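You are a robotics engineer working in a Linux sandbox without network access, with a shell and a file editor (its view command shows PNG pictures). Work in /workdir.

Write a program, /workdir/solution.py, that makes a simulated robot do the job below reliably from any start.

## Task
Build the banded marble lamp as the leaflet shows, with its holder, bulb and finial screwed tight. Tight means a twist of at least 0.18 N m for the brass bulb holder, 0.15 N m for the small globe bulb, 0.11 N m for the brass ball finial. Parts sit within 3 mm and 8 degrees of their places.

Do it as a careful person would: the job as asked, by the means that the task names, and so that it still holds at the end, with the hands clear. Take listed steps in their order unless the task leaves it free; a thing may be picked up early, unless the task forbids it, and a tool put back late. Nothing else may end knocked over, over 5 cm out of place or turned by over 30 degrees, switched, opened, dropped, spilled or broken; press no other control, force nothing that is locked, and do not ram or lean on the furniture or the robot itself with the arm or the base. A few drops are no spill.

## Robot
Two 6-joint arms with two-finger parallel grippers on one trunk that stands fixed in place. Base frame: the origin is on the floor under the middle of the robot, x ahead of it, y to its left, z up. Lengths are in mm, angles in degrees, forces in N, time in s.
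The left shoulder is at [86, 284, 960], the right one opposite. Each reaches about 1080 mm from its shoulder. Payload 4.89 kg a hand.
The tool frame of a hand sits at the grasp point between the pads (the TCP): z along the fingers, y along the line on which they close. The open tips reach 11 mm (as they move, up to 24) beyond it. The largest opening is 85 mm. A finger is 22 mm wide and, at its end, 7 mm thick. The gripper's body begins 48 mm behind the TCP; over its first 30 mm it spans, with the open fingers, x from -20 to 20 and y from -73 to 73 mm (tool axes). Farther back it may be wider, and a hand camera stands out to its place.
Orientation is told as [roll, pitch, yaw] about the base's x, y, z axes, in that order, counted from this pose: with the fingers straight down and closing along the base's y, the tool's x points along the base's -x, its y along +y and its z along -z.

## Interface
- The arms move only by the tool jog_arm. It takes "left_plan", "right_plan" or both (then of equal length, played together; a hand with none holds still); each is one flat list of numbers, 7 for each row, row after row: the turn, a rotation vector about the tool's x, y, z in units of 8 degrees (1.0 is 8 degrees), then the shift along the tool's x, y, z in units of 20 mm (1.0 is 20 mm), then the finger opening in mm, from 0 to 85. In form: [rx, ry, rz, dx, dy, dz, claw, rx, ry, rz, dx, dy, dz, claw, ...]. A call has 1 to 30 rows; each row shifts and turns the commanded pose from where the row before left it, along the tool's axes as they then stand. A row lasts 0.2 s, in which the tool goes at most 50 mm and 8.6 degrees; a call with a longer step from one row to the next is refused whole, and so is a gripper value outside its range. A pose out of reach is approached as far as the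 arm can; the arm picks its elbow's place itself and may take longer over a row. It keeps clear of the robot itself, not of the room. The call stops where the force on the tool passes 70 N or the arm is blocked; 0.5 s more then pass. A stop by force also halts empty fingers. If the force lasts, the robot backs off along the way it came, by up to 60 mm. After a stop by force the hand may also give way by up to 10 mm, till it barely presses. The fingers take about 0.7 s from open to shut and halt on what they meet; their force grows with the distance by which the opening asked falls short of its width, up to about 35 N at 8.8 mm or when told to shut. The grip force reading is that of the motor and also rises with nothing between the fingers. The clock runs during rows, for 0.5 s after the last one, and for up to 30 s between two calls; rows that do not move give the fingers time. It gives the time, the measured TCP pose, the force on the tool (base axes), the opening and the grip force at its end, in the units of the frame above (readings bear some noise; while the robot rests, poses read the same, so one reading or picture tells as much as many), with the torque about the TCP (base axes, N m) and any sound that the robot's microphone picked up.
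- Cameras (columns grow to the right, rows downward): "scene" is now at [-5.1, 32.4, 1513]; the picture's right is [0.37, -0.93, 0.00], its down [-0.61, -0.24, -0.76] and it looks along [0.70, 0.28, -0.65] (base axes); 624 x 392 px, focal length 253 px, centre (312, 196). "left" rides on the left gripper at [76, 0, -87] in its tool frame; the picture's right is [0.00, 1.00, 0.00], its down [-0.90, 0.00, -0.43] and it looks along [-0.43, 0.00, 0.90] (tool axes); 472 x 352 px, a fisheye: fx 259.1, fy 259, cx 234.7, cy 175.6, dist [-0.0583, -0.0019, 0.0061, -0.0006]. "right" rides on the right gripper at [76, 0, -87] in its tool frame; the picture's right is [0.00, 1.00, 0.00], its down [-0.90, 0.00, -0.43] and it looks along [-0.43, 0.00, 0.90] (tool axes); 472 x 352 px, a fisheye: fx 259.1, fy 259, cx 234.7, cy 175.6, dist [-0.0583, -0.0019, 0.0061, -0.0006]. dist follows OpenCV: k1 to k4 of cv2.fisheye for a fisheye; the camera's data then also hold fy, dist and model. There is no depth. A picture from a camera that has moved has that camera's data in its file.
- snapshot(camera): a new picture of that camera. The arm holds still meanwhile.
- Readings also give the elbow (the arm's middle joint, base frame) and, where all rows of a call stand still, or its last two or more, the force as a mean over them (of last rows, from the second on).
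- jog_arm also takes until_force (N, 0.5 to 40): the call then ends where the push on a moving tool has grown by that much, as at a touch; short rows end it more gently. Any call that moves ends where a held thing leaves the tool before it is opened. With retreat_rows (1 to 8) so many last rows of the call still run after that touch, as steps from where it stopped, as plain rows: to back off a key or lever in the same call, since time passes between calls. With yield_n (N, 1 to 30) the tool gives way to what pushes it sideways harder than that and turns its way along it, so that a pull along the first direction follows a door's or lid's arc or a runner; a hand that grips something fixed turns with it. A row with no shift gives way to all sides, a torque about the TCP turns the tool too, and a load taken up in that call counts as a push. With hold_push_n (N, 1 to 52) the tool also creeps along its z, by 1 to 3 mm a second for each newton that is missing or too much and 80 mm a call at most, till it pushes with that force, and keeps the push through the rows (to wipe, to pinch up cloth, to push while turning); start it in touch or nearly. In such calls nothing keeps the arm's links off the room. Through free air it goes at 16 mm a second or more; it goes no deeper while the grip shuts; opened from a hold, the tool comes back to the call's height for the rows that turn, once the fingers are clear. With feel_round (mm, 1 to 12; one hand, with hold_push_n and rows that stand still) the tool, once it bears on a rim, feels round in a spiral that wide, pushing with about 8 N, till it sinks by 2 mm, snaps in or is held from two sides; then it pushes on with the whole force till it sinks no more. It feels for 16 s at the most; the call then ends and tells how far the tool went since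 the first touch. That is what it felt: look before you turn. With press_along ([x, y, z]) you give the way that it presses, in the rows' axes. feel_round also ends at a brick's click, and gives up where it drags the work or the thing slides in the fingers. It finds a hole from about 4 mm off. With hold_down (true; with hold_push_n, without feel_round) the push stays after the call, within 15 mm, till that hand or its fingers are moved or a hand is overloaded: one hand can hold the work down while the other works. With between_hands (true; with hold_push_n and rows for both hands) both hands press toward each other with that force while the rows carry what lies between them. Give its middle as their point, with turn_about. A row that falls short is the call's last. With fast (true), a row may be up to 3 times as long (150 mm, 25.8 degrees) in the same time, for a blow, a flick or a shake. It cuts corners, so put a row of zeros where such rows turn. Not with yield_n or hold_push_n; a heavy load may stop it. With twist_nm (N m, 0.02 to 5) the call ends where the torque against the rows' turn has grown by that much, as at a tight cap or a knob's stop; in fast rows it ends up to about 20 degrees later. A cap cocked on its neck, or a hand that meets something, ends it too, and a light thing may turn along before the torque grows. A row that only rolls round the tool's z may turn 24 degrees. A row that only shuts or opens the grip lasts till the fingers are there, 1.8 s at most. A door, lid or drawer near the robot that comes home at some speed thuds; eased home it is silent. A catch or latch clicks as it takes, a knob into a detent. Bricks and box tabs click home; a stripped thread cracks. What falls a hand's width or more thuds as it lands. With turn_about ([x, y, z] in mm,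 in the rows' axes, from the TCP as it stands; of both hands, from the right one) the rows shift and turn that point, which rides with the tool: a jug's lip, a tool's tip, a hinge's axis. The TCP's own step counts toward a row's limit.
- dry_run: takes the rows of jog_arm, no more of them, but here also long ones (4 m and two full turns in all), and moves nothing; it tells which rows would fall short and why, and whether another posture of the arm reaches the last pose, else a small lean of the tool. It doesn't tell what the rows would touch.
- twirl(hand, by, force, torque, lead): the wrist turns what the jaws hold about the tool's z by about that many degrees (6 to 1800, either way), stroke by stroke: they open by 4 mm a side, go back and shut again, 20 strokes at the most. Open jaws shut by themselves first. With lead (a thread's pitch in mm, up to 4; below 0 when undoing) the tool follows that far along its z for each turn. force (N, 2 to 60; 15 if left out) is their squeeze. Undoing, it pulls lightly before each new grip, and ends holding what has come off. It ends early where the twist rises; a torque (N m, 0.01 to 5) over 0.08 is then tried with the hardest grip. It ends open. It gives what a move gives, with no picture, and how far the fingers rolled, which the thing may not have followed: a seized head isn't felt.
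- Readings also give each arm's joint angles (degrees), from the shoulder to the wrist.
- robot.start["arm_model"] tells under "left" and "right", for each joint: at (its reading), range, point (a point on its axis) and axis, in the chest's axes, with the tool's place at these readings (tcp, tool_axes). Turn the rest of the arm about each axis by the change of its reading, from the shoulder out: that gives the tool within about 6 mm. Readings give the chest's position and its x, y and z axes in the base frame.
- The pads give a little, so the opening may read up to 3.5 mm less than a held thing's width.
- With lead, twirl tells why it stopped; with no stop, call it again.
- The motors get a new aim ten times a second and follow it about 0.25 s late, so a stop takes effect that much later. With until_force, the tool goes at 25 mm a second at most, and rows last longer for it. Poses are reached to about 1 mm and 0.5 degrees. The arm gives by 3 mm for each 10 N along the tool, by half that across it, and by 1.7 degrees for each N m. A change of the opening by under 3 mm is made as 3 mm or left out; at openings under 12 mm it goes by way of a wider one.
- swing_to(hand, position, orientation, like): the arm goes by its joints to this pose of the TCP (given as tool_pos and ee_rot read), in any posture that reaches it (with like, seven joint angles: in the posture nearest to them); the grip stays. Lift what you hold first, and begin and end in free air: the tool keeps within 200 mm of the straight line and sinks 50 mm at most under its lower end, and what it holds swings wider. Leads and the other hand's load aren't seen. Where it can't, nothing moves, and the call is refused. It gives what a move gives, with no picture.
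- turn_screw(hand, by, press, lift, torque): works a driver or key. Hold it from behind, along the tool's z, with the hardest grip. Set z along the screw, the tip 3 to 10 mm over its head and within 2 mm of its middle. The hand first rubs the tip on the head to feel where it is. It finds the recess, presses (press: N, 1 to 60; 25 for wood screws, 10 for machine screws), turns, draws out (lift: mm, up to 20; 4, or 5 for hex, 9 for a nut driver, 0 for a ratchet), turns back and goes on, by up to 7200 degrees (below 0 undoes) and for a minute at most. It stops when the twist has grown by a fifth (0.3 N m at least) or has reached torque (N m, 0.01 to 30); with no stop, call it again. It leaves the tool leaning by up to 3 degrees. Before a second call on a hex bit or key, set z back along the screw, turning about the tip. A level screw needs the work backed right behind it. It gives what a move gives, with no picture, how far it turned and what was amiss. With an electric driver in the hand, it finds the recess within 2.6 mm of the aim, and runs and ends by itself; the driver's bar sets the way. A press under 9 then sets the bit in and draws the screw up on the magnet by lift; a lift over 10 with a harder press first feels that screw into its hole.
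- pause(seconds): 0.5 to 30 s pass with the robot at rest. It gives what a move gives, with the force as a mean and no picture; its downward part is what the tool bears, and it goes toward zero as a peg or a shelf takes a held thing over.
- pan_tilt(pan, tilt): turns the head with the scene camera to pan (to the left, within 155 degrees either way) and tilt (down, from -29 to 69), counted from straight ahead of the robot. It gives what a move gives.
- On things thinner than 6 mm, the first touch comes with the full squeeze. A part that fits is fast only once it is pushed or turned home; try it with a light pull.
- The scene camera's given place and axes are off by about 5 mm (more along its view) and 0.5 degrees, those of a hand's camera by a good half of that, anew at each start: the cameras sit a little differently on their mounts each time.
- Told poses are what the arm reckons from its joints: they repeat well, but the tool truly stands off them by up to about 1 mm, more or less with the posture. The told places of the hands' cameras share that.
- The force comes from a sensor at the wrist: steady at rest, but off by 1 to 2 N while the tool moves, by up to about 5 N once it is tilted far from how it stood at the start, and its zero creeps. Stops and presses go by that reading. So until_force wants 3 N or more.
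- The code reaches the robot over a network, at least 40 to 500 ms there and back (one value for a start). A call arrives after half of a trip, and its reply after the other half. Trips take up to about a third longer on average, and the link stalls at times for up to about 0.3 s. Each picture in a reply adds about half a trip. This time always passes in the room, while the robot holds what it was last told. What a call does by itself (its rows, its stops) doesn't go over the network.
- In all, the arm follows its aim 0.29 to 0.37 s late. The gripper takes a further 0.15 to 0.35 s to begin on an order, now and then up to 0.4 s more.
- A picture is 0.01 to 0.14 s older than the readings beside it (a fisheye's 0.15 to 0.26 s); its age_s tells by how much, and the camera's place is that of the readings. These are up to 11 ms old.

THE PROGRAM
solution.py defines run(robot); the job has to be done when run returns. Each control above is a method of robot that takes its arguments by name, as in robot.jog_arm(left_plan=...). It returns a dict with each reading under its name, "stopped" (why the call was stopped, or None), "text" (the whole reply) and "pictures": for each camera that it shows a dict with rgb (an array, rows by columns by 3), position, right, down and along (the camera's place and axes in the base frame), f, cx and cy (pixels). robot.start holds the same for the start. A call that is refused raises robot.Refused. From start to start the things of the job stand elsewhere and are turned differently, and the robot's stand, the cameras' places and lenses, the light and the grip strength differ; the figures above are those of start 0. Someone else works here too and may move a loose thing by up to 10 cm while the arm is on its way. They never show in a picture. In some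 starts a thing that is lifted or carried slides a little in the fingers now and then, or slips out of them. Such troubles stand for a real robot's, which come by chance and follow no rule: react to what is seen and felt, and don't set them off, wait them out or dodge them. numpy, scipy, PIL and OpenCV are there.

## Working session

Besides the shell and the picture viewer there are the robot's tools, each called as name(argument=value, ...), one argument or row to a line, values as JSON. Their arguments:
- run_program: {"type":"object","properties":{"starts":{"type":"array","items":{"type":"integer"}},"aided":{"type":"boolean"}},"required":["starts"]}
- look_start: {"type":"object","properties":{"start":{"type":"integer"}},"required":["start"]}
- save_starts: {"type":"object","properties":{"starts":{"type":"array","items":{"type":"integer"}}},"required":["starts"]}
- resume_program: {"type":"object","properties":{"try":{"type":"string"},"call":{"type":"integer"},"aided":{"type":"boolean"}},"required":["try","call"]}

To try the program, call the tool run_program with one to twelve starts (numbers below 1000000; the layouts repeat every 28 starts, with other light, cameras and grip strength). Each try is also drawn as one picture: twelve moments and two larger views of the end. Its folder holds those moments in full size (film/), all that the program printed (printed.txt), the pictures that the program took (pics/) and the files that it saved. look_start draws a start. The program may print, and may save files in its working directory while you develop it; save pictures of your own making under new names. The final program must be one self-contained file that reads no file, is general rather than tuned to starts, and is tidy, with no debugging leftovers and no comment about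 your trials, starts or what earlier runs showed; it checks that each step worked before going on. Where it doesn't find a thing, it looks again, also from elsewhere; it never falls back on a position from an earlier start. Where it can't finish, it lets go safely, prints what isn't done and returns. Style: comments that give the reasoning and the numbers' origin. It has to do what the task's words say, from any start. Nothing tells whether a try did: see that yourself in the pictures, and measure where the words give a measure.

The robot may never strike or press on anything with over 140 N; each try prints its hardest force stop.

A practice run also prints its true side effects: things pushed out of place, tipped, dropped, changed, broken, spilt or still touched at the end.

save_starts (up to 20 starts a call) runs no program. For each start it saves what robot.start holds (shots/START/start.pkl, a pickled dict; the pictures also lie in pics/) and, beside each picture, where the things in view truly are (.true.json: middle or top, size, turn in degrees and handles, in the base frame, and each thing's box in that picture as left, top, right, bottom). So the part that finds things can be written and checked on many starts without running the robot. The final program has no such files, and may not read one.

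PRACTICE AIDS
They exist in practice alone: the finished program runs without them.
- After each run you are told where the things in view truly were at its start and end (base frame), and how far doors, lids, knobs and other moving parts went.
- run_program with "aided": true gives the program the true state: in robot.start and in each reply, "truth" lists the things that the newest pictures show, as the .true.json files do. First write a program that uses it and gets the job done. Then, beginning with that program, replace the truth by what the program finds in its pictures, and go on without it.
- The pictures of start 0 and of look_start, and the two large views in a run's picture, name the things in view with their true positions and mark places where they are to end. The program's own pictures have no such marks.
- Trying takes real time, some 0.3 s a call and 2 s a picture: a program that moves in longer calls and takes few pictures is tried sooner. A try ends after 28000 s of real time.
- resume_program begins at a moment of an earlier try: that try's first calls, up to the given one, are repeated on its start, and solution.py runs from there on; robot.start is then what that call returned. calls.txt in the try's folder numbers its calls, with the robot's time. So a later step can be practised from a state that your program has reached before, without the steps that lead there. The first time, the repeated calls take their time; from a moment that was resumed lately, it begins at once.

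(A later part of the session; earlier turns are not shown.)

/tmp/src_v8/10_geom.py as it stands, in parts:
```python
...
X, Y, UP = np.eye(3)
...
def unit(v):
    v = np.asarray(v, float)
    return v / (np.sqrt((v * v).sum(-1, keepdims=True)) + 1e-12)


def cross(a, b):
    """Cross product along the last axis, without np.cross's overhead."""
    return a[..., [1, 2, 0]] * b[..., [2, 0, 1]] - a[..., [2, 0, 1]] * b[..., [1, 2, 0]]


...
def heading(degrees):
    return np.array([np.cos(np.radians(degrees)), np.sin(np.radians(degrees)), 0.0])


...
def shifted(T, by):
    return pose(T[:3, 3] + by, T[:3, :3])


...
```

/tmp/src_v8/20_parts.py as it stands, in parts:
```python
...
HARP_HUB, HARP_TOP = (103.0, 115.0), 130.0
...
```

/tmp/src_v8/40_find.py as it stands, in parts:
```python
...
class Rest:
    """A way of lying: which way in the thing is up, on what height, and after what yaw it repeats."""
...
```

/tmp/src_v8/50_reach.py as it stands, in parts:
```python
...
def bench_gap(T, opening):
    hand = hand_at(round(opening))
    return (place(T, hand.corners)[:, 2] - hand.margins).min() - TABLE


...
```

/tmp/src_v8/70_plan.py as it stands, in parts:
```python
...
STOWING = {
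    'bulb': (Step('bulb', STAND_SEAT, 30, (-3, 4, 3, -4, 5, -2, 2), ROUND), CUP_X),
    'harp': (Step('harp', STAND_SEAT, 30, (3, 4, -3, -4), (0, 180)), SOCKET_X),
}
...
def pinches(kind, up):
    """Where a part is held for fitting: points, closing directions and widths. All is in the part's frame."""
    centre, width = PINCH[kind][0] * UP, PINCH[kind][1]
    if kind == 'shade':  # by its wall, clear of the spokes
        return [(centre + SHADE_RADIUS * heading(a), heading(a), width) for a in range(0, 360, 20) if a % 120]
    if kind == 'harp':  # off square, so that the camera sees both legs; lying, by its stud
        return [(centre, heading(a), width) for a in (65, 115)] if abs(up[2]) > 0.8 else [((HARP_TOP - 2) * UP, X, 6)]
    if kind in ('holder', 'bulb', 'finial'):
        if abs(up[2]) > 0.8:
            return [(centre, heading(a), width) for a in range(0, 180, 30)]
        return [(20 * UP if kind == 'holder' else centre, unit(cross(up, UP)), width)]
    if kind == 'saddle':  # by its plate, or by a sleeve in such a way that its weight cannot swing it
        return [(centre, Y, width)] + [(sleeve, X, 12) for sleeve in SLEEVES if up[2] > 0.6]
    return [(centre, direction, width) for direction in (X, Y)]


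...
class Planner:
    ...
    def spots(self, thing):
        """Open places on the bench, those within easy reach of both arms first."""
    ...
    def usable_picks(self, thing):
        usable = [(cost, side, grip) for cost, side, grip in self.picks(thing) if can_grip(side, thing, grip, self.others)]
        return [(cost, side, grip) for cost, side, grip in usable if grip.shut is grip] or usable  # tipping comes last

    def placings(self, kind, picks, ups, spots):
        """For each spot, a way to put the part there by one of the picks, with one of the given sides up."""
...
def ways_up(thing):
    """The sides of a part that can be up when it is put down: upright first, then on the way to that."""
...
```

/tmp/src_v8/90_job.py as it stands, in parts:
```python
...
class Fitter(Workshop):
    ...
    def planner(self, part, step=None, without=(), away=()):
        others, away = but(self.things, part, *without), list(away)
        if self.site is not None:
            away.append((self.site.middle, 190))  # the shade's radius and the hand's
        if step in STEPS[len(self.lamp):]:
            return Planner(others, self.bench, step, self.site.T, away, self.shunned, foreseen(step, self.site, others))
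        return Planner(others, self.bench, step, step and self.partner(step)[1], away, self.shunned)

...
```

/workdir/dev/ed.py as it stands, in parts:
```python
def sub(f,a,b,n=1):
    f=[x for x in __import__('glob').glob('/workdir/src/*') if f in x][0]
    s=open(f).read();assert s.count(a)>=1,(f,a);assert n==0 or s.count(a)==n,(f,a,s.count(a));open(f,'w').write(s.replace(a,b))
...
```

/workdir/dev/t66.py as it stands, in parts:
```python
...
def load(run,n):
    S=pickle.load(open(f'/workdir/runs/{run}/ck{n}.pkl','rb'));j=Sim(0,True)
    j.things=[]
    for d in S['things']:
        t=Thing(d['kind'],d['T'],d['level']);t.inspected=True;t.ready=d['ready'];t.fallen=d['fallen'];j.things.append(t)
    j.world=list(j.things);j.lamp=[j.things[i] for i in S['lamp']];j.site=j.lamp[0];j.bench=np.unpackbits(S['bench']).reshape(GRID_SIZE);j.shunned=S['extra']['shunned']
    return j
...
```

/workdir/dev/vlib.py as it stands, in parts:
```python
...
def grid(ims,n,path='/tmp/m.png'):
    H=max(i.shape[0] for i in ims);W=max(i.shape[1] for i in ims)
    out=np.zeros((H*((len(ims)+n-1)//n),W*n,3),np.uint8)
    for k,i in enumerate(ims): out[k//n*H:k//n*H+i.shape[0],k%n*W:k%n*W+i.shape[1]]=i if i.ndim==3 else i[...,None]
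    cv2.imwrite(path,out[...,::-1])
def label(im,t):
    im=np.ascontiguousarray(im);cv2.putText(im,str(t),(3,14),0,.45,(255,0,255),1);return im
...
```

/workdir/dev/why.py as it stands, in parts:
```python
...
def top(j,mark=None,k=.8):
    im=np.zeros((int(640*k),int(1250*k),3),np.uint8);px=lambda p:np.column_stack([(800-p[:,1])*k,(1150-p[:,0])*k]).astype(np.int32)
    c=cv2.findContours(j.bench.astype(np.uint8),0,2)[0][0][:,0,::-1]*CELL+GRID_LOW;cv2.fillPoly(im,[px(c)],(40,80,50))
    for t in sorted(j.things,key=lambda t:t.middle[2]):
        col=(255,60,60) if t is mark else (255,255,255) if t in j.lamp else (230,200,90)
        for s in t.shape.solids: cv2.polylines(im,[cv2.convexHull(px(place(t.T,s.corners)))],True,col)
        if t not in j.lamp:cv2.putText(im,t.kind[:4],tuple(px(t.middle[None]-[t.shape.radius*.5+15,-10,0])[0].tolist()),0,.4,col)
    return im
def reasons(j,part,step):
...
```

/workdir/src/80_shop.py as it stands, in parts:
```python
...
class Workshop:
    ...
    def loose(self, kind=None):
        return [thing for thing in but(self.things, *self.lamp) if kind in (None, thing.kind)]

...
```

```bash
cd /workdir; cat src/80_shop.py; cat src/20_parts.py
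```

```text
# ======================================================================================
# What the robot knows of the bench, and how it looks at it
# ======================================================================================

# x, y, pitch and yaw of the hand for the overview. Every place within reach is seen from at
# least three sides, and 300 mm over the bench the hand clears all that stands on it at first.
OVERVIEW = {
    'left': [(700, 660, 0, 0), (800, 620, -10, -70), (870, 420, -8, 0), (700, 400, 0, 0), (790, 300, -5, 90),
             (820, 170, -10, -10), (680, 150, 0, 0)],
    'right': [(680, 60, 0, 0), (830, -30, -18, 15), (790, -60, -12, -80), (680, -200, 0, 0), (860, -230, -8, 0),
              (790, -280, 0, 80)],
}
CLOSE_REACHES = (8, 5, 3, 2, 1.2)  # px: a close picture shows the survey's 2 to 3 mm of error larger
PRESENT = 0.3  # close up, a thing in its place scores 0.4 to 0.85, and an empty place under 0.2
FAINT = 0.2  # marble on marble, or brass in glare, shows no more than this
FIRM = 0.45  # a part that is held as supposed scores over 0.55
LEANING = (8, 8, 0.7, 1.5, 1.5, 8)  # one picture tells little of height and tilt, so these stay near what is known
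# On the lamp the saddle can turn a little about the rod, and the harp rocks in its sleeves.
PLAY = {'saddle': (0.05, 0.05, 0.02, 0.02, 0.02, 3), 'harp': (0.2, 0.2, 0.02, 1.5, 0.2, 0.2)}


def viewpoints(point, distance, things, count):
    """Poses from which a hand camera sees a point from different sides."""
    options = []
    for side, yaw, lean, farther in itertools.product(SIDES, range(0, 360, 30), (0, 20, 40), (0, 70)):
        outward = unit((point - shoulder(side)) * [1, 1, 0])
        R = turn(cross(outward, UP), lean) @ hand_down(yaw)
        T = pose(point - R @ place(CAMERA, (distance + farther) * UP), R)
        q, sight = joints(side, T), R @ CAMERA[:3, 2]
        if q is not None and sight[2] < -0.6:  # the camera keeps farther off only where tall things leave no room
            options.append((strain(q) + lean / 40 + q[0] / 40 + farther / 7, side, T, sight))
    chosen = []
    while options and len(chosen) < count:
        # A second picture is worth most from a new direction, and quickest with the same arm.
        options.sort(key=lambda o: o[0] + sum(max(0, 55 - angle(o[3], c[3])) / 12 + (o[1] != c[1]) for c in chosen))
        _, side, T, _ = option = options.pop(0)
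        eye = place(T, CAMERA[:3, 3])
        hidden = any(solid.hides(place(inverse(thing.T), [point]), place(inverse(thing.T), eye), 3.0)[0]
                     for thing in things if np.linalg.norm(thing.middle - point) > 25 for solid in thing.shape.solids)
        # The fingers may open as the hand arrives and shut as it leaves, so nothing may stand between them.
        if not hidden and bench_gap(T, 85) > 55 and all(free(side, T, opening, things, 15) for opening in (85, 45, 0)):
            chosen.append(option)
    return [(side, T) for _, side, T, _ in chosen]


def grooves(holder, view):
    """The ripple in brightness along the holder's upper half less that along its lower half."""
    eye = place(inverse(holder.T), view.T[:3, 3])
    heights = np.arange(5, 35.1, 0.25)
    skin = np.array([15 * heading(bearing(eye) + a) + heights[:, None] * UP for a in range(-50, 51, 10)])
    profile = view.sample(view.rgb.astype(np.float32), view.project(place(holder.T, skin))).mean(-1)
    # The grooves are 3 mm apart, which is 12 samples: the difference of two blurs passes that.
    ripple = abs(cv2.GaussianBlur(profile, (9, 1), 1.5) - cv2.GaussianBlur(profile, (31, 1), 6))
    return ripple[:, (heights > 22) & (heights < 33)].mean() - ripple[:, (heights > 7) & (heights < 18)].mean()


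def astray(step, part, base):
    """Whether a part is held up on the rod's shoulder, or is a harp with its tips beside their sleeves."""
    if step.kind == 'harp':  # a tip beside its sleeve is 8 mm off, and goes down just as far as one inside
        tips = place(inverse(base) @ part.T, SLEEVES * X)[:, :2]
        return np.linalg.norm(abs(tips) - [SLEEVE_X, 0], axis=1).max() > 5
    return step.on_rod and part.T[2, 3] - TABLE > (step.seat + SHOULDER) / 2


class Workshop:
    def __init__(self, robot):
        self.link = Link(robot)
        self.arms = {side: Arm(self.link, side) for side in SIDES}
        self.things = []  # all that is known to be on the bench or in a hand
        self.lamp = []  # the foot and the parts fitted to it, in order
        self.bench = None
        self.shunned = []  # poses of the tool at which something went wrong
        self.lost = []  # things that are not where they were, in their last known poses
        self.fruitless = 0  # surveys in a row that left something unfound

    def loose(self, kind=None):
        return [thing for thing in but(self.things, *self.lamp) if kind in (None, thing.kind)]

    def base(self):
        """The frame of the part last fitted, at the height of the foot's underside."""
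        return self.lamp[-1].T @ pose(-([0] + [step.seat for step in STEPS])[len(self.lamp) - 1] * UP)

    def travel(self, arm, T):
        load = None if arm.held is None else (arm.held.kind, arm.in_hand)
        way = route(arm.side, arm.tool, T, arm.opening if load is None else arm.width + 4, but(self.things, arm.held),
                    self.arms[OTHER[arm.side]].spine, load)
        self.shunned.append(T)  # till the arm is there
        if way is None:
            raise Trouble(f'the {arm.side} arm finds no free way')
        arm.follow(way, rest=2)
        self.shunned.pop()

    def park(self, arm):
        if np.linalg.norm(arm.tool[:3, 3] - PARK[arm.side][:3, 3]) > 20:
            self.travel(arm, PARK[arm.side])

    def go(self, arm, T):
        self.park(self.arms[OTHER[arm.side]])
        self.travel(arm, T)

    def views_from(self, poses):
        """Pictures from those of the poses that can be got to."""
        views = []
        for side, T in poses:
            arm = self.arms[side]
            try:
                self.go(arm, T)
            except Trouble:
                continue
            if arm.opening < 85:  # wide open, the fingers hide the least
                arm.fingers(85)
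            views.append(arm.look())
        return views

    def overview(self):
        poses = []
        for side in SIDES:
            for x, y, pitch, yaw in OVERVIEW[side]:
                heights = (pose((x, y, TABLE + z), hand_down(yaw, pitch)) for z in (300, 330, 360))
                poses += [(side, T) for T in heights if free(side, T, 85, self.things, 25)][:1]
        return self.views_from(poses)

    def survey(self):
        """Look the whole bench over: keep what is where it was, and search for the rest."""
        views, first = self.overview(), self.bench is None
        if first:
            calibrate([], views, (5, 4, 2))
        ground = Ground(views)
        if first:
            self.bench = ground.bench
        if len(self.lamp) == 1:  # a bare foot is set up anew, wherever it now stands
            self.lamp = []
        kept = [thing for thing in self.loose() if not thing.doubted and self.still_there(thing, views)]
        self.lost += but(self.loose(), *kept)
        self.things = self.lamp + kept
        if self.lamp:
            self.find_lamp(ground)
        take_stock(ground, self.things, [thing.kind for thing in self.lost if thing.fallen])
        if first:
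            calibrate([thing for thing in self.things if thing.kind != 'leaflet'], views, (2, 1.5))
        for kind in missing(self.things):
            self.hunt(kind, ground)
        self.lost = [thing for thing in self.lost if thing.kind in missing(self.things)]
        self.fruitless = self.fruitless + 1 if missing(self.things) else 0

    def still_there(self, thing, views):
        """What no picture shows is taken to be where it was."""
        before, score = thing.T, settle(thing, views, self.things)
        if score is None or score <= TRUSTED:
            thing.T = before
        return score is None or score > TRUSTED

    def hunt(self, kind, ground):
        """Look closely where a missing thing was last seen, and where the bench shows something unknown."""
        last = of_kind(self.lost, kind)[-1:]
        origin = last[0].middle if last else np.r_[GRID_LOW + CELL * np.array(GRID_SIZE) / 2, TABLE]
        # A part that falls comes to rest within about 100 mm, unless it rolls.
        places = [(np.linalg.norm((at - origin)[:2]), at, 10) for at in ground.patches(self.things)]
        places += [(130, origin, 100)] * len(last)
        leads, count = [], len(self.things)
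        for _, at, within in sorted(places, key=lambda entry: entry[0])[:3 + self.fruitless]:
            # Among so many poses a wrong one may score 0.5, so a weak lead waits for a look of its own.
            leads += self.search(kind, ground, at, within, 0.55)
            if len(self.things) > count:
                return
        due = STEPS[len(self.lamp) - 1]
        on_lamp = self.find_on_lamp(due, best_views(self.lamp[-1], ground.views, 1)) if self.lamp and kind == due.kind else None
        if on_lamp and self.adopt(due, on_lamp, TRUSTED):
            return
        lead = max(leads, key=lambda guess: guess.score or 0, default=None)
        if lead and (lead.score or 0) > PRESENT:
            self.search(kind, ground, lead.middle, 10, TRUSTED)
        if len(self.things) == count and on_lamp and last and in_line(last[0], self.lamp[0], 20):
            self.adopt(due, on_lamp, FAINT)

    def search(self, kind, ground, at, within, bar):
        """Take close pictures of a place and try the thing there any way up; returns what was tried."""
        at = np.r_[at[:2], TABLE + 15]
        close = self.views_from(viewpoints(at, 140 + 1.5 * SHAPES[kind].radius, self.things, min(3 + self.fruitless, 6)))
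        ground = Ground(ground.views + close)
        guesses = fallen_guesses(ground, self.things, kind, at, within) if kind not in FIXED else []
        guesses += usual_guesses(ground, self.things, [kind])
        for guess in guesses:
            guess.fallen = True
        accept(guesses, ground.views, self.things, bar)
        return guesses

    def find_on_lamp(self, step, views):
        """A part that was let go over the lamp is in its seat, lies on its thread, or has gone astray."""
        base = self.base()
        point = place(base, (step.rests + 10) * UP)
        views = views + self.views_from(viewpoints(point, 150 + SHAPES[step.kind].radius, self.things, 2))
        seated = [Thing(step.kind, shifted(goal, (step.rests - step.seat) * UP)) for goal in step.goals(base)[:2]]
        amiss = [pose(SHOULDER * UP, turn(UP, yaw)) for yaw in range(0, 180, 10) if step.on_rod]
        if step is HARP:
            amiss = [pose(step.seat * UP + 8 * way, turn(X, lean)) for way in circle(8) for lean in range(-8, 9, 4)]
        trials = seated + [Thing(step.kind, base @ T) for T in amiss]
        fit(self.lamp, views, self.things + seated[:1], RESTING, CLOSE_REACHES)
        for trial in trials:
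            trial.score = fit([trial], views, self.things, (0.7, 0.7, 0.3, 0.3, 0.3, 3), CLOSE_REACHES[1:]) or 0
        return max(trials, key=lambda trial: trial.score)

    def adopt(self, step, part, bar):
        """Take a part as being on the lamp if it scores enough, and as fitted if it needs nothing more."""
        if part.score > bar:
            part.inspected = True
            self.things.append(part)
            if not step.thread and not astray(step, part, self.base()):
                self.lamp.append(part)
        return part.score > bar

    def find_lamp(self, ground):
        """The lamp, as far as it is built, is where it was or else where the bench shows a foot."""
        foot = self.lamp[0]
        on_foot = [inverse(foot.T) @ part.T for part in self.lamp]
        guesses = ground.guesses('foot', USUAL_RESTS['foot'], ground.covered(self.loose()), 3)
        places = [foot.T] + [max((guess.T @ pose(R=turn(UP, yaw)) for yaw in SQUARE), key=lambda T: T[:3, 0] @ foot.T[:3, 0])
                             for guess in guesses]
        trials = [[Thing(part.kind, T @ local) for part, local in zip(self.lamp, on_foot)] for T in places]
        best = max(trials, key=lambda trial: fit(trial, best_views(trial[0], ground.views), trial + self.loose()) or 0)
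        for part, found in zip(self.lamp, best):
            part.T = found.T

    def confirm(self, group, views):
        """Correct the place of things that stand together from close pictures, which must show them."""
        before = [thing.T for thing in group]
        if group[-1].kind == 'harp':
            self.rock(group[-1], views)
        fit(group, views, self.things, RESTING if group[0].level else LEANING, CLOSE_REACHES)
        score = merit(group[0], views, self.things) if len(group) == 1 else support(group, views, self.things)
        if (score or 0) < PRESENT:
            for thing, T in zip(group, before):
                thing.T = T
            raise Trouble(f'the {group[0].kind} is not seen where it was', group[0])
        if not group[0].level and group[0].clearance < 0:  # depth is what a picture tells least, and nothing lies in the bench
            group[0].T = shifted(group[0].T, -group[0].clearance * UP)
        for i, thing in enumerate(group):
            if i and thing.kind in PLAY:
                fit(group[i:], views, self.things, PLAY[thing.kind], CLOSE_REACHES[1:], thing.T)

    def rock(self, harp, views):
        """In its sockets the harp may have flopped farther than a fit follows thin wire."""
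        trials = [Thing('harp', harp.T @ pose(R=turn(X, lean))) for lean in (0, -2, 2, -4, 4)]
        harp.T = max(trials, key=lambda t: fit([t], views, but(self.things, harp), PLAY['harp'], CLOSE_REACHES[1:], t.T) or 0).T

    def vanished(self, view, but_for):
        """Loose things that this picture should show well, and does not."""
        near = [thing for thing in but(self.loose(), *but_for) if thing.kind != 'leaflet' and best_views(thing, [view])
                and np.linalg.norm(thing.middle - view.T[:3, 3]) < 300 + thing.shape.radius]
        shares = [(thing, support([thing], [view], self.things)) for thing in near]
        return [thing for thing, share in shares if share is not None and share < 0.15]

    def inspect(self, thing):
        """Two close pictures settle a part's tilt, and which end of the holder is which."""
        if thing.inspected or thing.level and thing.kind != 'holder':
            return
        views = self.views_from(viewpoints(thing.middle, 175, self.things, 2))
        if not thing.level:
            fit([thing], views, self.things, FREE, CLOSE_REACHES)
            if thing.kind in BALLS:
                turn_stem(thing, views, self.things)
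            if thing.clearance < 2:  # within the fit's error of the bench, so on it
                thing.T = shifted(thing.T, -thing.clearance * UP)
        self.confirm([thing], views)
        if thing.kind == 'holder' and sum(grooves(thing, view) for view in views) < 0:
            thing.T = thing.T @ pose(2 * thing.shape.middle, turn(X, 180))
        thing.inspected = True

    def see_held(self, arm, view):
        """Find how the part lies between the pads. They leave it free to slide along them and to pivot."""
        frame = view.tool @ pose((fingertip(arm.width) - 10) * UP)
        spread = (3, 0.4, 3, 0.3, 1.5, 0.3)
        if arm.held.kind in BALLS:
            # A ball can also swivel, but that shows only from the side: from above it hides its stem.
            swivel = 3 if angle(view.T[:3, 2], -arm.held.T[:3, 2]) > 45 else 0.15
            spread = spread[:3] + (swivel,) * 3
        elif arm.width < 25 and arm.held.kind != 'foot':  # held by a small round hub or sleeve, or by a thin wall
            spread = spread[:3] + (1.5,) * 3
        # A part that slides goes down, mostly along the camera's line of sight, where a fit alone would not follow it.
        part, others, down = arm.held, but(self.things, arm.held), unit(view.tool[2, 1] * view.tool[:3, 1] - UP)
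        most = place(part.T, part.shape.corners)[:, 2].max() - frame[2, 3] + 14
        starts = [(slide, 0) for slide in np.arange(0, max(most, 1), 4)]
        # Nor would it follow the harp's legs once they have swung by more than the wire is thick.
        starts += [(0, swing) for swing in (-4, -2, 2, 4) if part.kind == 'harp']
        trials = []
        for slide, swing in starts:
            trial = Thing(part.kind, turned(shifted(part.T, slide * down), turn(frame[:3, 1], swing), frame[:3, 3]))
            slid = bool(slide)  # then it may have gone sideways too
            trial.score = (fit([trial], [view], others, spread, (14, 10) * slid + CLOSE_REACHES, frame) or 0) - 0.04 * slid
            trials.append(trial)
        best = max(trials, key=lambda trial: trial.score)
        if best.score > PRESENT:
            part.T, arm.in_hand = best.T, inverse(view.tool) @ best.T
        return best.score

# ======================================================================================
# The kit. Sizes are measured on the parts; each frame has z up as the part is fitted
# and its origin in the middle of its underside.
# ======================================================================================

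HOLE = 13.0  # the square hole in the blocks, bands and saddle
SLAB, SHOULDER, ROD_TOP = 26.0, 148.5, 163.0  # the foot: top of its slab, square rod, threaded tip
SLEEVE_X, SADDLE_PLATE, SLEEVE_TOP = 34.7, 6.0, 23.5
HARP_WIRE = [(34.5, 0), (34.5, 19), (41, 45), (41.6, 74), (34, 96.5), (18.2, 107), (8, 109)]
HARP_HUB, HARP_TOP = (103.0, 115.0), 130.0
SHADE_RADIUS, SHADE_HEIGHT, WASHER = 75.0, 108.0, (99.0, 102.0)
BOARD, PEG_SEAT = 8.0, 18.0
RIB = 0.8  # the holder's ribs stand out of its body by this
GLOBE, KNOB = 49.5, 26.5  # centres of the bulb's globe and the finial's ball
BALLS = {'bulb': GLOBE, 'finial': KNOB}
CUP_X, SOCKET_X, STAND_SEAT = -60.0, 45.0, 12.0  # on the stand


def make_shapes():
    saddle = Shape(3).block((81.4, 32), (81.4, 32), 0, SADDLE_PLATE, hole=HOLE)
    harp = Shape(3).cylinder(11, *HARP_HUB).cylinder(3, HARP_HUB[1], HARP_TOP, ends=(1,))
    stand = Shape(5).block((190, 60), (190, 60), 0, STAND_SEAT).cylinder(13.5, STAND_SEAT, 30, (CUP_X, 0), ends=(1,))
    for side in (-1, 1):
        saddle.cylinder(6, SADDLE_PLATE, SLEEVE_TOP, (side * SLEEVE_X, 0), ends=(1,))
        harp.wire([(side * x, 0, z) for x, z in HARP_WIRE], 2.3)
        stand.cylinder(7, STAND_SEAT, 30, (SOCKET_X + side * SLEEVE_X, 0), ends=(1,))
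    shade = Shape(6).cylinder(SHADE_RADIUS, 0, SHADE_HEIGHT, wall=1.5).cylinder(13, *WASHER, ends=(1,))
    for k in range(3):
        shade.wire([r * heading(120 * k) + 100.5 * UP for r in (14, 72)], 1.5)
    # The leaflet is an A3 card that leans back by 25 degrees on a prop; its face looks along -x.
    leaflet, face = Shape(12), np.array([(125, -210, 269), (0, -210, 0), (0, 210, 0), (125, 210, 269)], float)
    for a, b in zip(face, face[1:]):
        leaflet.crease(a, b, unit([-269, 0, 125]), unit([-269, 0, 125]))
    leaflet.solid(np.vstack([face, face[1:3] + 200 * X]), np.vstack([line(face[i - 1], face[i], 15) for i in range(4)]))
    foot = Shape(4).block((110, 110), (110, 110), 0, SLAB).block((12, 12), (12, 12), SLAB, SHOULDER)
    bulb = Shape(2.5).cylinder(3.5, 0, 3.5, ends=(-1,), top_radius=6.5).cylinder(6.7, 3.5, 18, ends=(-1,))
    bulb.cylinder(7.5, 18, 26, ends=(), top_radius=10.5)
    shapes = {
        'foot': foot.cylinder(5, SHOULDER, ROD_TOP, ends=(1,)),
        'short block': Shape(3).block((56, 56), (40, 40), 0, 32, hole=HOLE),
        'band': Shape(3).block((42.2, 42.2), (42.2, 42.2), 0, 6, hole=HOLE),
        'thin block': Shape(3).block((40, 40), (40, 40), 0, 12, hole=HOLE),
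        'tall block': Shape(3).block((40, 40), (52, 52), 0, 44, hole=HOLE),
        'saddle': saddle,
        'holder': Shape(2.5).cylinder(14.2, 0, 40),
        'bulb': bulb.cylinder(10.5, 26, 35, ends=(), top_radius=18).ball(22.4, GLOBE),
        'finial': Shape(2).cylinder(10, 0, 12).ball(13.3, KNOB),
        'harp': harp,
        'shade': shade,
        'leaflet': leaflet,
        'peg board': Shape(8).block((330, 60), (330, 60), 0, BOARD),
        'stand': stand.ring(7.3, 30, 1, (CUP_X, 0), rim=False),
    }
    return {name: shape.done(name in ('harp', 'shade')) for name, shape in shapes.items()}


SHAPES = make_shapes()


class Thing:
    def __init__(self, kind, T, level=True):
        self.kind, self.shape, self.T = kind, SHAPES[kind], T
        self.level = level  # it lies flat on a known height, so only x, y and yaw are open
        self.score, self.inspected, self.doubted = 0.0, False, False
        self.fallen = False  # it may lie any way up
        self.ready = False  # it lies where one grip will take it to its place on the lamp

    @property
    def T(self):
        return self._T

    @T.setter
    def T(self, T):
        self._T, self.middle = T, place(T, self.shape.middle)

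    @property
    def clearance(self):
        """The height of its lowest corner over the bench."""
        return (self.shape.corners @ self.T[2, :3]).min() + self.T[2, 3] - TABLE
```

```bash
cd /workdir; cat dev/t66.py dev/t68.py; cat dev/build.sh; cat dev/x_drop.py dev/x_one.py dev/x_harp.py; cat dev/harness.py 2>/dev/null || ls dev
```

```text
from why import *
import re
np.set_printoptions(precision=1)
def load(run,n):
    S=pickle.load(open(f'/workdir/runs/{run}/ck{n}.pkl','rb'));j=Sim(0,True)
    j.things=[]
    for d in S['things']:
        t=Thing(d['kind'],d['T'],d['level']);t.inspected=True;t.ready=d['ready'];t.fallen=d['fallen'];j.things.append(t)
    j.world=list(j.things);j.lamp=[j.things[i] for i in S['lamp']];j.site=j.lamp[0];j.bench=np.unpackbits(S['bench']).reshape(GRID_SIZE);j.shunned=S['extra']['shunned']
    return j
STUCK=[('032_start100',383),('032_start104',376),('032_start105',529),('032_start109',361)]
if __name__=='__main__':
  ims=[]
  for r,n in STUCK:
    j=load(r,n);h=j.loose('harp')[0];print(r,h.T[2,:3]*100,'clear',h.clearance,'stud',place(h.T,128*UP));reasons(j,h,STOWING['harp'][0]);ims.append(label(top(j,h,.7),r))
  grid(ims,2)
from t66 import *
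import sim
for r,n in STUCK:
    j=load(r,n);sim.SIM=j;h=j.loose('harp')[0];h.T=shifted(h.T,max(0,-h.clearance)*UP);print('==',r);reasons(j,h,STOWING['harp'][0]);j.shunned=[]
    j.build()
#!/bin/bash
# build.sh final | build.sh [resume ckpt|-] [extra.py]
cd /workdir
if [ "$1" = final ]; then cat src/*.py > solution.py; exit; fi
cat src/*.py dev/harness.py > solution.py
[ -n "$1" ] && [ "$1" != - ] && echo "RESUME='/workdir/runs/$1'" >> solution.py
[ -n "$2" ] && cat dev/$2 >> solution.py
python3 -m py_compile solution.py && echo built
def DROP(kind): return 0.2*(int(os.getcwd().split('start')[-1].split('/')[0])%2)*(kind!='foot') if 'start' in os.getcwd() else 0
def MAIN(j):
    for _ in range(MOVES):
        try: j.next_move()
        except Trouble as t: print(t); j.clear_hands(); j.survey()
MOVES=1
START=int(os.getcwd().split('start')[-1].split('/')[0])
_see=Workshop.see_held;_astray=astray;CNT=[0,0]
def _see2(s,arm,view):
    r=_see(s,arm,view)
    if arm.held.kind=='harp' and len(s.lamp)==11:
        CNT[0]+=1
        if CNT[0]==2 and START%4<2:
            way=heading(START*50);note('INJECT harp aim',way)
            arm.in_hand=arm.in_hand@pose(8*way);arm.held.T=view.tool@arm.in_hand
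    return r
Workshop.see_held=_see2
def astray(step,part,base):
    r=_astray(step,part,base)
    if step.kind=='harp':
        CNT[1]+=1;note('  astray',r,(inverse(base)@part.T)[:3,3])
        if START%4==1 and CNT[1]==1: note('INJECT pass');return False
    return r
_pl=Fitter.plumb
def _pl2(s,arm):
    note('PLUMB',(s.lamp[-1].T-s.lamp[0].T)[:2,3]);_pl(s,arm);note('PLUMBED',(s.lamp[-1].T-s.lamp[0].T)[:2,3])
Fitter.plumb=_pl2


# ---------------- dev harness (not in the final file) ----------------
import pickle, time, os, traceback, json
np.set_printoptions(precision=1, suppress=True, linewidth=200)
KIND={'marble lamp foot':'foot','short marble block':'short block','brass band':'band','thin marble block':'thin block','tall marble block':'tall block','harp saddle':'saddle','brass lamp harp':'harp','small lampshade':'shade','brass bulb holder':'holder','small globe bulb':'bulb','brass ball finial':'finial','oak parts stand':'stand','oak peg board':'peg board'}
class Dev:
    n=0;job=None;log=None;truth=[];looks=[];t=0;drop=False
def note(*a):
    Dev.log.write(f'[{Dev.n} {Dev.t:.0f}s] '+' '.join(str(x) for x in a)+'\n');Dev.log.flush()
class Spy:
    def __init__(s,r): s.r=r;s.start=r.start;s.Refused=r.Refused
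    def __getattr__(s,name):
        def f(**k):
            try: o=getattr(s.r,name)(**k)
            except s.r.Refused as e: note('REFUSED',name,e);raise
            Dev.n+=1
            if o.get('truth'): Dev.truth=o['truth']
            if name!='snapshot':
                Dev.t=o['time_s'];h='left' if 'left_plan' in k or k.get('hand')=='left' else 'right'
                opt={a:(np.round(b,2).tolist() if a!='hand' else b) for a,b in k.items() if 'plan' not in a}
                note('   ',name[:5],h[0],len(k.get(h+'_plan',[]))//7,opt or '',o[h+'_tool_pos'],o[h+'_ee_rot'],'F',o[h+'_contact_force'],'T',o[h+'_torque'],'w',o[h+'_grip_width'],(o['stopped'] or '')[:400 if name=='twirl' else 75],
                  {a:v for a,v in o.items() if not a.startswith(('left_','right_','chest','head','time','text','truth','pictures','stopped','left joints','right joints'))} or '')
            return o
        return f
def state(j):
    ix={id(t):i for i,t in enumerate(j.things)}
    return dict(n=Dev.n,things=[dict(kind=t.kind,T=t.T,level=t.level,inspected=t.inspected,doubted=t.doubted,fallen=t.fallen,ready=t.ready) for t in j.things],extra=dict(shunned=j.shunned,fruitless=j.fruitless),lost=[(t.kind,t.T,t.fallen) for t in j.lost],site=None if j.site is None else ix.get(id(j.site),j.site.T),source={h:a.source for h,a in j.arms.items()},lamp=[ix[id(t)] for t in j.lamp],bench=None if j.bench is None else np.packbits(j.bench),
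      arms={h:(a.mount.error,a.opening,ix.get(id(a.held)),a.in_hand) for h,a in j.arms.items()})
def restore(j,S):
    Dev.n=S['n'];j.things=[]
    for d in S['things']:
        t=Thing(d['kind'],d['T'],d['level']);t.inspected=d['inspected'];t.doubted=d.get('doubted',False);t.fallen=d.get('fallen',False);t.ready=d.get('ready',False);j.things.append(t)
    for k,T,f in S.get('lost',[]): j.lost.append(Thing(k,T));j.lost[-1].fallen=f
    x=S.get('site',S['lamp'][0] if S['lamp'] else None);j.site=None if x is None else j.things[x] if isinstance(x,int) else Thing('foot',x)
    j.lamp=[j.things[i] for i in S['lamp']];j.bench=None if S['bench'] is None else np.unpackbits(S['bench']).reshape(GRID_SIZE)
    j.__dict__.update(S.get('extra',{}))
    for h,(e,o,i,H) in S['arms'].items():
        j.arms[h].source=S.get('source',{}).get(h)
        a=j.arms[h];a.mount.correct(e-a.mount.error);a.opening=o;a.held=None if i is None else j.things[i];a.in_hand=H
def err(t):
    c=[a for a in Dev.truth if KIND.get(a['name'])==t.kind]
    if not c: return ''
    a=min(c,key=lambda a:np.linalg.norm(t.middle-a['centre']))
    return f"err {t.middle-a['centre']} tilt {angle(t.T[:3,2],UP):.0f}/{a['tilt']} yaw {(bearing(t.T[:3,0])-a['yaw']+45)%90-45:.1f}"
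def wrap(cls,name,before=None,after=None):
    f=getattr(cls,name)
    def g(s,*a,**k):
        x=before(s,*a,**k) if before else None
        try: r=f(s,*a,**k)
        except Trouble as e:
            if name in('confirm','see_held'): after(s,x,None,*a,**k)
            raise
        if after: after(s,x,r,*a,**k)
        return r
    setattr(cls,name,g)
def install():
    def looked(s,x,v):
        pickle.dump(dict(state(Dev.job),side=s.side,tool=v.tool,opening=v.opening,jpg=cv2.imencode('.png',v.rgb)[1],cam=dict(f=v.focal[0],fy=v.focal[1],cx=v.centre[0],cy=v.centre[1],dist=v.dist),truth=Dev.truth,bench=None),Dev.looks);Dev.looks.flush();note('    look')
    wrap(Arm,'look',None,looked)
    def ck(s,*a,**k):
        pickle.dump(state(s),open(f'ck{Dev.n}.pkl','wb'));note('CKPT',len(s.lamp),getattr(a[0],'kind','') if a else '',f'cpu {time.process_time():.0f}')
    wrap(Fitter,'next_move',ck);wrap(Fitter,'clear_hands',ck)
    wrap(Fitter,'pick',lambda s,a,p,g:note('PICK',p.kind,a.side,'lean',g.lean,'w',g.width,p.middle))
    wrap(Fitter,'put',lambda s,a,T:note('PUT',T[:3,3],T[2,:3]))
    wrap(Fitter,'mate',lambda s,a,st,*r:note('MATE',st.kind),lambda s,x,r,a,st,*b:note('  reached',round(a.held.T[2,3]-TABLE,1),'of',st.rests))
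    wrap(Workshop,'find_on_lamp',None,lambda s,x,r,st,v:note('  ONLAMP',st.kind,round(r.T[2,3]-TABLE,1),round(r.score,2),len(s.lamp),err(r)))
    wrap(Workshop,'hunt',lambda s,k,g:note('HUNTING',k),lambda s,x,r,k,g:note('HUNT',k,(s.things[-1].middle,s.things[-1].T[2,:3],round(s.things[-1].score,2),err(s.things[-1])) if k not in missing(s.things) else 'not found'))
    wrap(Fitter,'push',lambda s,a,p,f,l:note('PUSH',p.kind,a.side,p.middle,(l-f)[:3,3]))
    travel=Workshop.travel;rng=np.random.default_rng(int(os.getcwd().split('start')[-1].split('/')[0]) if 'start' in os.getcwd() else None);play=Arm.play
    def dropping(s,arm,T):
        Dev.drop=arm.held is not None and rng.random()<DROP(arm.held.kind)
        travel(s,arm,T)
    def played(s,rows,**k):
        if Dev.drop:
            Dev.drop=False;i=int(rng.integers(max(1,len(rows)//4),max(2,min(len(rows)-3,26))));w=min(85,s.width+25);note('DROPPED',s.held.kind)
            s.link.call('jog_arm',**{s.side+'_plan':[float(v) for n,row in enumerate(rows[:i+3]) for v in (*row[:3]/8,*row[3:]/20,w if n>=i else 0)]});rows=[np.zeros(6)]*3
        return play(s,rows,**k)
    Workshop.travel=dropping;Arm.play=played
    wrap(Arm,'feel_round',lambda s:note('FEELROUND',s.held.kind,round(s.held.T[2,3]-TABLE,1)))
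    wrap(Workshop,'confirm',lambda s,g,v:g[0].T,lambda s,x,r,g,v:note('  confirm',g[0].kind,len(g),'moved',g[0].T[:3,3]-x[:3,3],turn_vector(g[0].T[:3,:3]@x[:3,:3].T),'sup',round(support(g,v,s.things) or 0,2),err(g[0]),err(g[-1]) if len(g)>1 else ''))
    wrap(Workshop,'see_held',lambda s,a,v:(a.held.T,support([a.held],[v],s.things)),lambda s,x,r,a,v:note('  held moved',a.held.middle-place(x[0],a.held.shape.middle),turn_vector(a.held.T[:3,:3]@x[0][:3,:3].T),'sup',round(x[1] or 0,2),round(r or 0,2),err(a.held)))
    wrap(Workshop,'survey',None,lambda s,x,r:note('SURVEY missing',missing(s.things),[(t.kind,round(t.score,2)) for t in s.things],{h:a.mount.error for h,a in s.arms.items()}))
    old=Trouble.__init__
    Trouble.__init__=lambda s,m,*d:(old(s,m,*d),note('TROUBLE',m))[0]
def run(robot):
    Dev.log=open('log.txt','w');Dev.looks=open('looks.pkl','wb');install()
    Dev.job=j=Fitter(Spy(robot))
    if RESUME: restore(j,pickle.load(open(RESUME,'rb')))
    try: MAIN(j)
    except BaseException: print(traceback.format_exc()[-200:]);note(traceback.format_exc())
    print('lamp',len(j.lamp),f'{Dev.t:.0f}s cpu {time.process_time():.0f}')
RESUME=None
def DROP(kind): return 0
def MAIN(j): j.build()
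```

```bash
cd /workdir; cat dev/ed.py dev/why.py; cat > /tmp/e1.py <<'EOF'
from ed import *
sub('70_plan.py', """    if kind == 'harp':  # off square, so that the camera sees both legs; lying, by its stud
        return [(centre, heading(a), width) for a in (65, 115)] if abs(up[2]) > 0.8 else [((HARP_TOP - 2) * UP, X, 6)]
""", """    if kind == 'harp' and abs(up[2]) > 0.8:  # off square, so that the camera sees both legs
        return [(centre, heading(a), width) for a in (65, 115)]
    if kind == 'harp':  # lying, by its stud
        return [((HARP_TOP - 2) * UP, unit(cross(up, UP)), 6)]
""")
EOF
PYTHONPATH=/workdir/dev python3 /tmp/e1.py; cd dev; timeout 500 python3 t68.py 2>&1 | cut -c1-220 | tail -80
```

```text
def sub(f,a,b,n=1):
    f=[x for x in __import__('glob').glob('/workdir/src/*') if f in x][0]
    s=open(f).read();assert s.count(a)>=1,(f,a);assert n==0 or s.count(a)==n,(f,a,s.count(a));open(f,'w').write(s.replace(a,b))
def cut(f,a,b,new):
    """replace from the start of a up to the start of b (None: end of file)"""
    f=[x for x in __import__('glob').glob('/workdir/src/*') if f in x][0]
    s=open(f).read();assert s.count(a)==1,(f,a,s.count(a));i=s.index(a);k=len(s) if b is None else s.index(b,i+1);open(f,'w').write(s[:i]+new+s[k:])
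"""why.py [-d c] seeds: top view of the sim's end state, and why grips fail"""
from sim import *
import dv
dv.PATIENCE=4
def top(j,mark=None,k=.8):
    im=np.zeros((int(640*k),int(1250*k),3),np.uint8);px=lambda p:np.column_stack([(800-p[:,1])*k,(1150-p[:,0])*k]).astype(np.int32)
    c=cv2.findContours(j.bench.astype(np.uint8),0,2)[0][0][:,0,::-1]*CELL+GRID_LOW;cv2.fillPoly(im,[px(c)],(40,80,50))
    for t in sorted(j.things,key=lambda t:t.middle[2]):
        col=(255,60,60) if t is mark else (255,255,255) if t in j.lamp else (230,200,90)
        for s in t.shape.solids: cv2.polylines(im,[cv2.convexHull(px(place(t.T,s.corners)))],True,col)
        if t not in j.lamp:cv2.putText(im,t.kind[:4],tuple(px(t.middle[None]-[t.shape.radius*.5+15,-10,0])[0].tolist()),0,.4,col)
    return im
def reasons(j,part,step):
    pl=j.planner(part,step);C=collections.Counter()
    for cost,side,g in pl.picks(part):
        T=part.T@g.G;why=[]
        for name,P,m in(('',T,2.5),('hov-',hover_over(T),2.5)):
            q=joints(side,P)
            if q is None:why.append(name+'reach');continue
            sp=posture(side,q)[1]
            if bench_gap(P,g.opening)<.5:why.append(name+'bench')
            if cdist(sp,PARKED[OTHER[side]]).min()<165:why.append(name+'other arm')
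            for t in pl.others+[part]:
                if hand_gap(P,g.opening,[t])<(.5 if t is part else m):why.append(name+'hand:'+t.kind)
                if arm_gap(sp,[t])<0 and arm_gap(sp,[])>=0:why.append(name+'arm:'+t.kind)
            if arm_gap(sp,[])<0:why.append(name+'arm:bench')
            if why:break
        C[side[0]+' '+(why[0] if why else f'FREE lean {g.lean} fit {g.lean in step.leans and bool(pl.fitting(side,g))}')]+=1
    print('   ',part.kind,part.middle,'up',part.T[2,:3]*100,'lifts',lifts_off(part,pl.others),dict(C))
if __name__=='__main__':
    a=sys.argv[1:];c=0;ims=[]
    if '-d' in a:i=a.index('-d');c=float(a[i+1]);del a[i:i+2]
    for s in a:
        j=play(int(s),False,c);part=None
        if 0<len(j.lamp)<=len(STEPS):
            step=STEPS[len(j.lamp)-1]
            for part in j.loose(step.kind):reasons(j,part,STOWING[step.kind][0] if step.kind in STOWING and not upright(part) else step)
        ims.append(label(top(j,part,.6),s))
    grid(ims,2 if len(ims)<7 else 3)
== 032_start100
    harp [ 804.1 -121.8  748. ] up [ 2.1 99.7  7.3] lifts True {'r hand:stand': 15, 'l arm:holder': 2, 'l arm:bulb': 4, 'l hand:stand': 5, 'r bench': 1, 'l bench': 1}
1.4 survey 13
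2.3 PUSH harp right [ 804.1 -121.8  748. ] [36.  0.  0.] [   0.    0. -100.]
2.3 TROUBLE the harp had to be pushed into the open; looking again
2.7 survey 13
2.7 pick harp right -3 [ 834.1 -121.8  748. ]
2.8   mate harp 12.0
2.9 pick harp right 1 [ 703.  -211.7  817. ]
3.0   mate harp 150
3.2 pick shade right 0 [ 841.4 -299.6  794. ]
3.3   mate shade 166
3.7 pick finial left 0 [709.2 210.3 759.9]
3.8   mate finial 268.5
== 032_start104
    harp [869.9 469.6 749. ] up [ 0.  99.9  4.7] lifts True {'l FREE lean -6 fit False': 1, 'l FREE lean -5 fit False': 1, 'l FREE lean -4 fit True': 1, 'l FREE lean 8 fit False': 1, 'l FREE lean 9 fit False': 1, 'l FREE
4.4 survey 13
4.5 pick harp left -4 [869.9 469.6 749. ]
4.6   mate harp 12.0
4.9 pick harp left 1 [ 723. -156.  817.]
4.9   mate harp 150
5.0 pick shade right 2 [1015.  -107.6  794. ]
5.2   mate shade 166
5.4 pick finial left 0 [790.9 310.2 759.9]
5.5   mate finial 268.5
== 032_start105
    harp [893.8 332.5 755.3] up [-29.8  95.1  -8.4] lifts True {'l arm:foot': 2, 'l FREE lean 8 fit False': 1, 'l arm:bulb': 1, 'l FREE lean -7 fit False': 1, 'l hand:leaflet': 1, 'l hand:foot': 3, 'l FREE lean -8 fit Fa
6.1 survey 13
6.9 PUSH harp left [893.8 332.5 755.3] [ 0. 66.  0.] [ -0.  -42.3 -90.6]
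7.0 TROUBLE the harp had to be pushed into the open; looking again
7.4 survey 13
8.1 PUSH harp left [893.8 392.5 755.3] [ 0. 36.  0.] [   0.    0. -100.]
8.2 TROUBLE the harp had to be pushed into the open; looking again
8.5 survey 13
9.6 PUSH harp left [893.8 422.5 755.3] [ 0. 36.  0.] [   0.    0. -100.]
9.7 TROUBLE the harp had to be pushed into the open; looking again
10.0 survey 13
10.9 PUSH harp left [893.8 452.5 755.3] [ 0. 36.  0.] [   0.    0. -100.]
10.9 TROUBLE the harp had to be pushed into the open; looking again
== 032_start109
    harp [802.2  81.9 766.9] up [ -3.   94.2 -33.3] lifts True {'l hand:foot': 7, 'r FREE lean -6 fit False': 1, 'l FREE lean 9 fit False': 1, 'r FREE lean -7 fit False': 1, 'l arm:bulb': 4, 'r FREE lean -8 fit False': 1
11.6 survey 13
11.9 pick harp right -7 [802.2  81.9 766.9]
12.0   put [825.2 -23.6 742.3] [ 0.  99.6  8.7]
12.1 pick harp right -3 [780. -70. 748.]
12.2   mate harp 12.0
12.5 pick harp left 1 [ 654.3 -123.8  817. ]
12.6   mate harp 150
13.4 pick shade right 2 [ 950.3 -103.4  794. ]
13.5   mate shade 166
14.0 pick finial left 0 [ 649.  -229.8  759.9]
14.2   mate finial 268.5
```

```bash
cd /workdir/dev; cat > t69.py <<'EOF'
from t66 import *
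import sim
j=load('032_start105',529);sim.SIM=j;h=j.loose('harp')[0];h.T=shifted(h.T,max(0,-h.clearance)*UP);j.shunned=[]
reasons(j,h,STOWING['harp'][0])
pl=j.planner(h,STOWING['harp'][0])
print([(round(c,1),s,g.lean) for c,s,g in pl.usable_picks(h)])
print(ways_up(h), pl.spots(h)[:6])
print(list((s,g.lean,t.middle) for s,g,t in pl.placings('harp',pl.usable_picks(h),ways_up(h),pl.spots(h)[:6])))
for up in ways_up(h):
    rest=Rest('harp',up,360).T
    for c,s,g in pl.usable_picks(h):
        tool=rest@g.G;print(up,g.lean,tool[2,:3].round(2),round(bench_gap(tool,g.opening),1))
grid([label(top(j,h,.9),'105')],1)
EOF
python3 t69.py 2>&1 | cut -c1-900
```

```text
    harp [893.8 332.5 755.3] up [-29.8  95.1  -8.4] lifts True {'l arm:foot': 2, 'l FREE lean 8 fit False': 1, 'l arm:bulb': 1, 'l FREE lean -7 fit False': 1, 'l hand:leaflet': 1, 'l hand:foot': 3, 'l FREE lean -8 fit False': 1, 'l hand:thin block': 1, 'l bench': 1}
[(np.float64(0.0), 'left', 8), (np.float64(0.6), 'left', -7), (np.float64(1.0), 'left', -8)]
[array([0. , 1. , 0.1]), array([-0. , -1. ,  0.1])] [array([710., 110.,   0.]), array([780.,  70.,   0.]), array([ 730., -290.,    0.]), array([ 800., -300.,    0.]), array([820., 440.,   0.]), array([ 870., -300.,    0.])]
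[]
[0.  1.  0.1] 8 [ 0.3 -0.3 -0.9] -1.5
[0.  1.  0.1] -7 [-0.1  0.3 -0.9] -0.1
[0.  1.  0.1] -8 [-0.3  0.3 -0.9] -1.5
[-0.  -1.   0.1] 8 [-0.1  0.3  0.9] -160.4
[-0.  -1.   0.1] -7 [-0.1 -0.3  0.9] -160.2
[-0.  -1.   0.1] -8 [ 0.1 -0.3  0.9] -160.4
```

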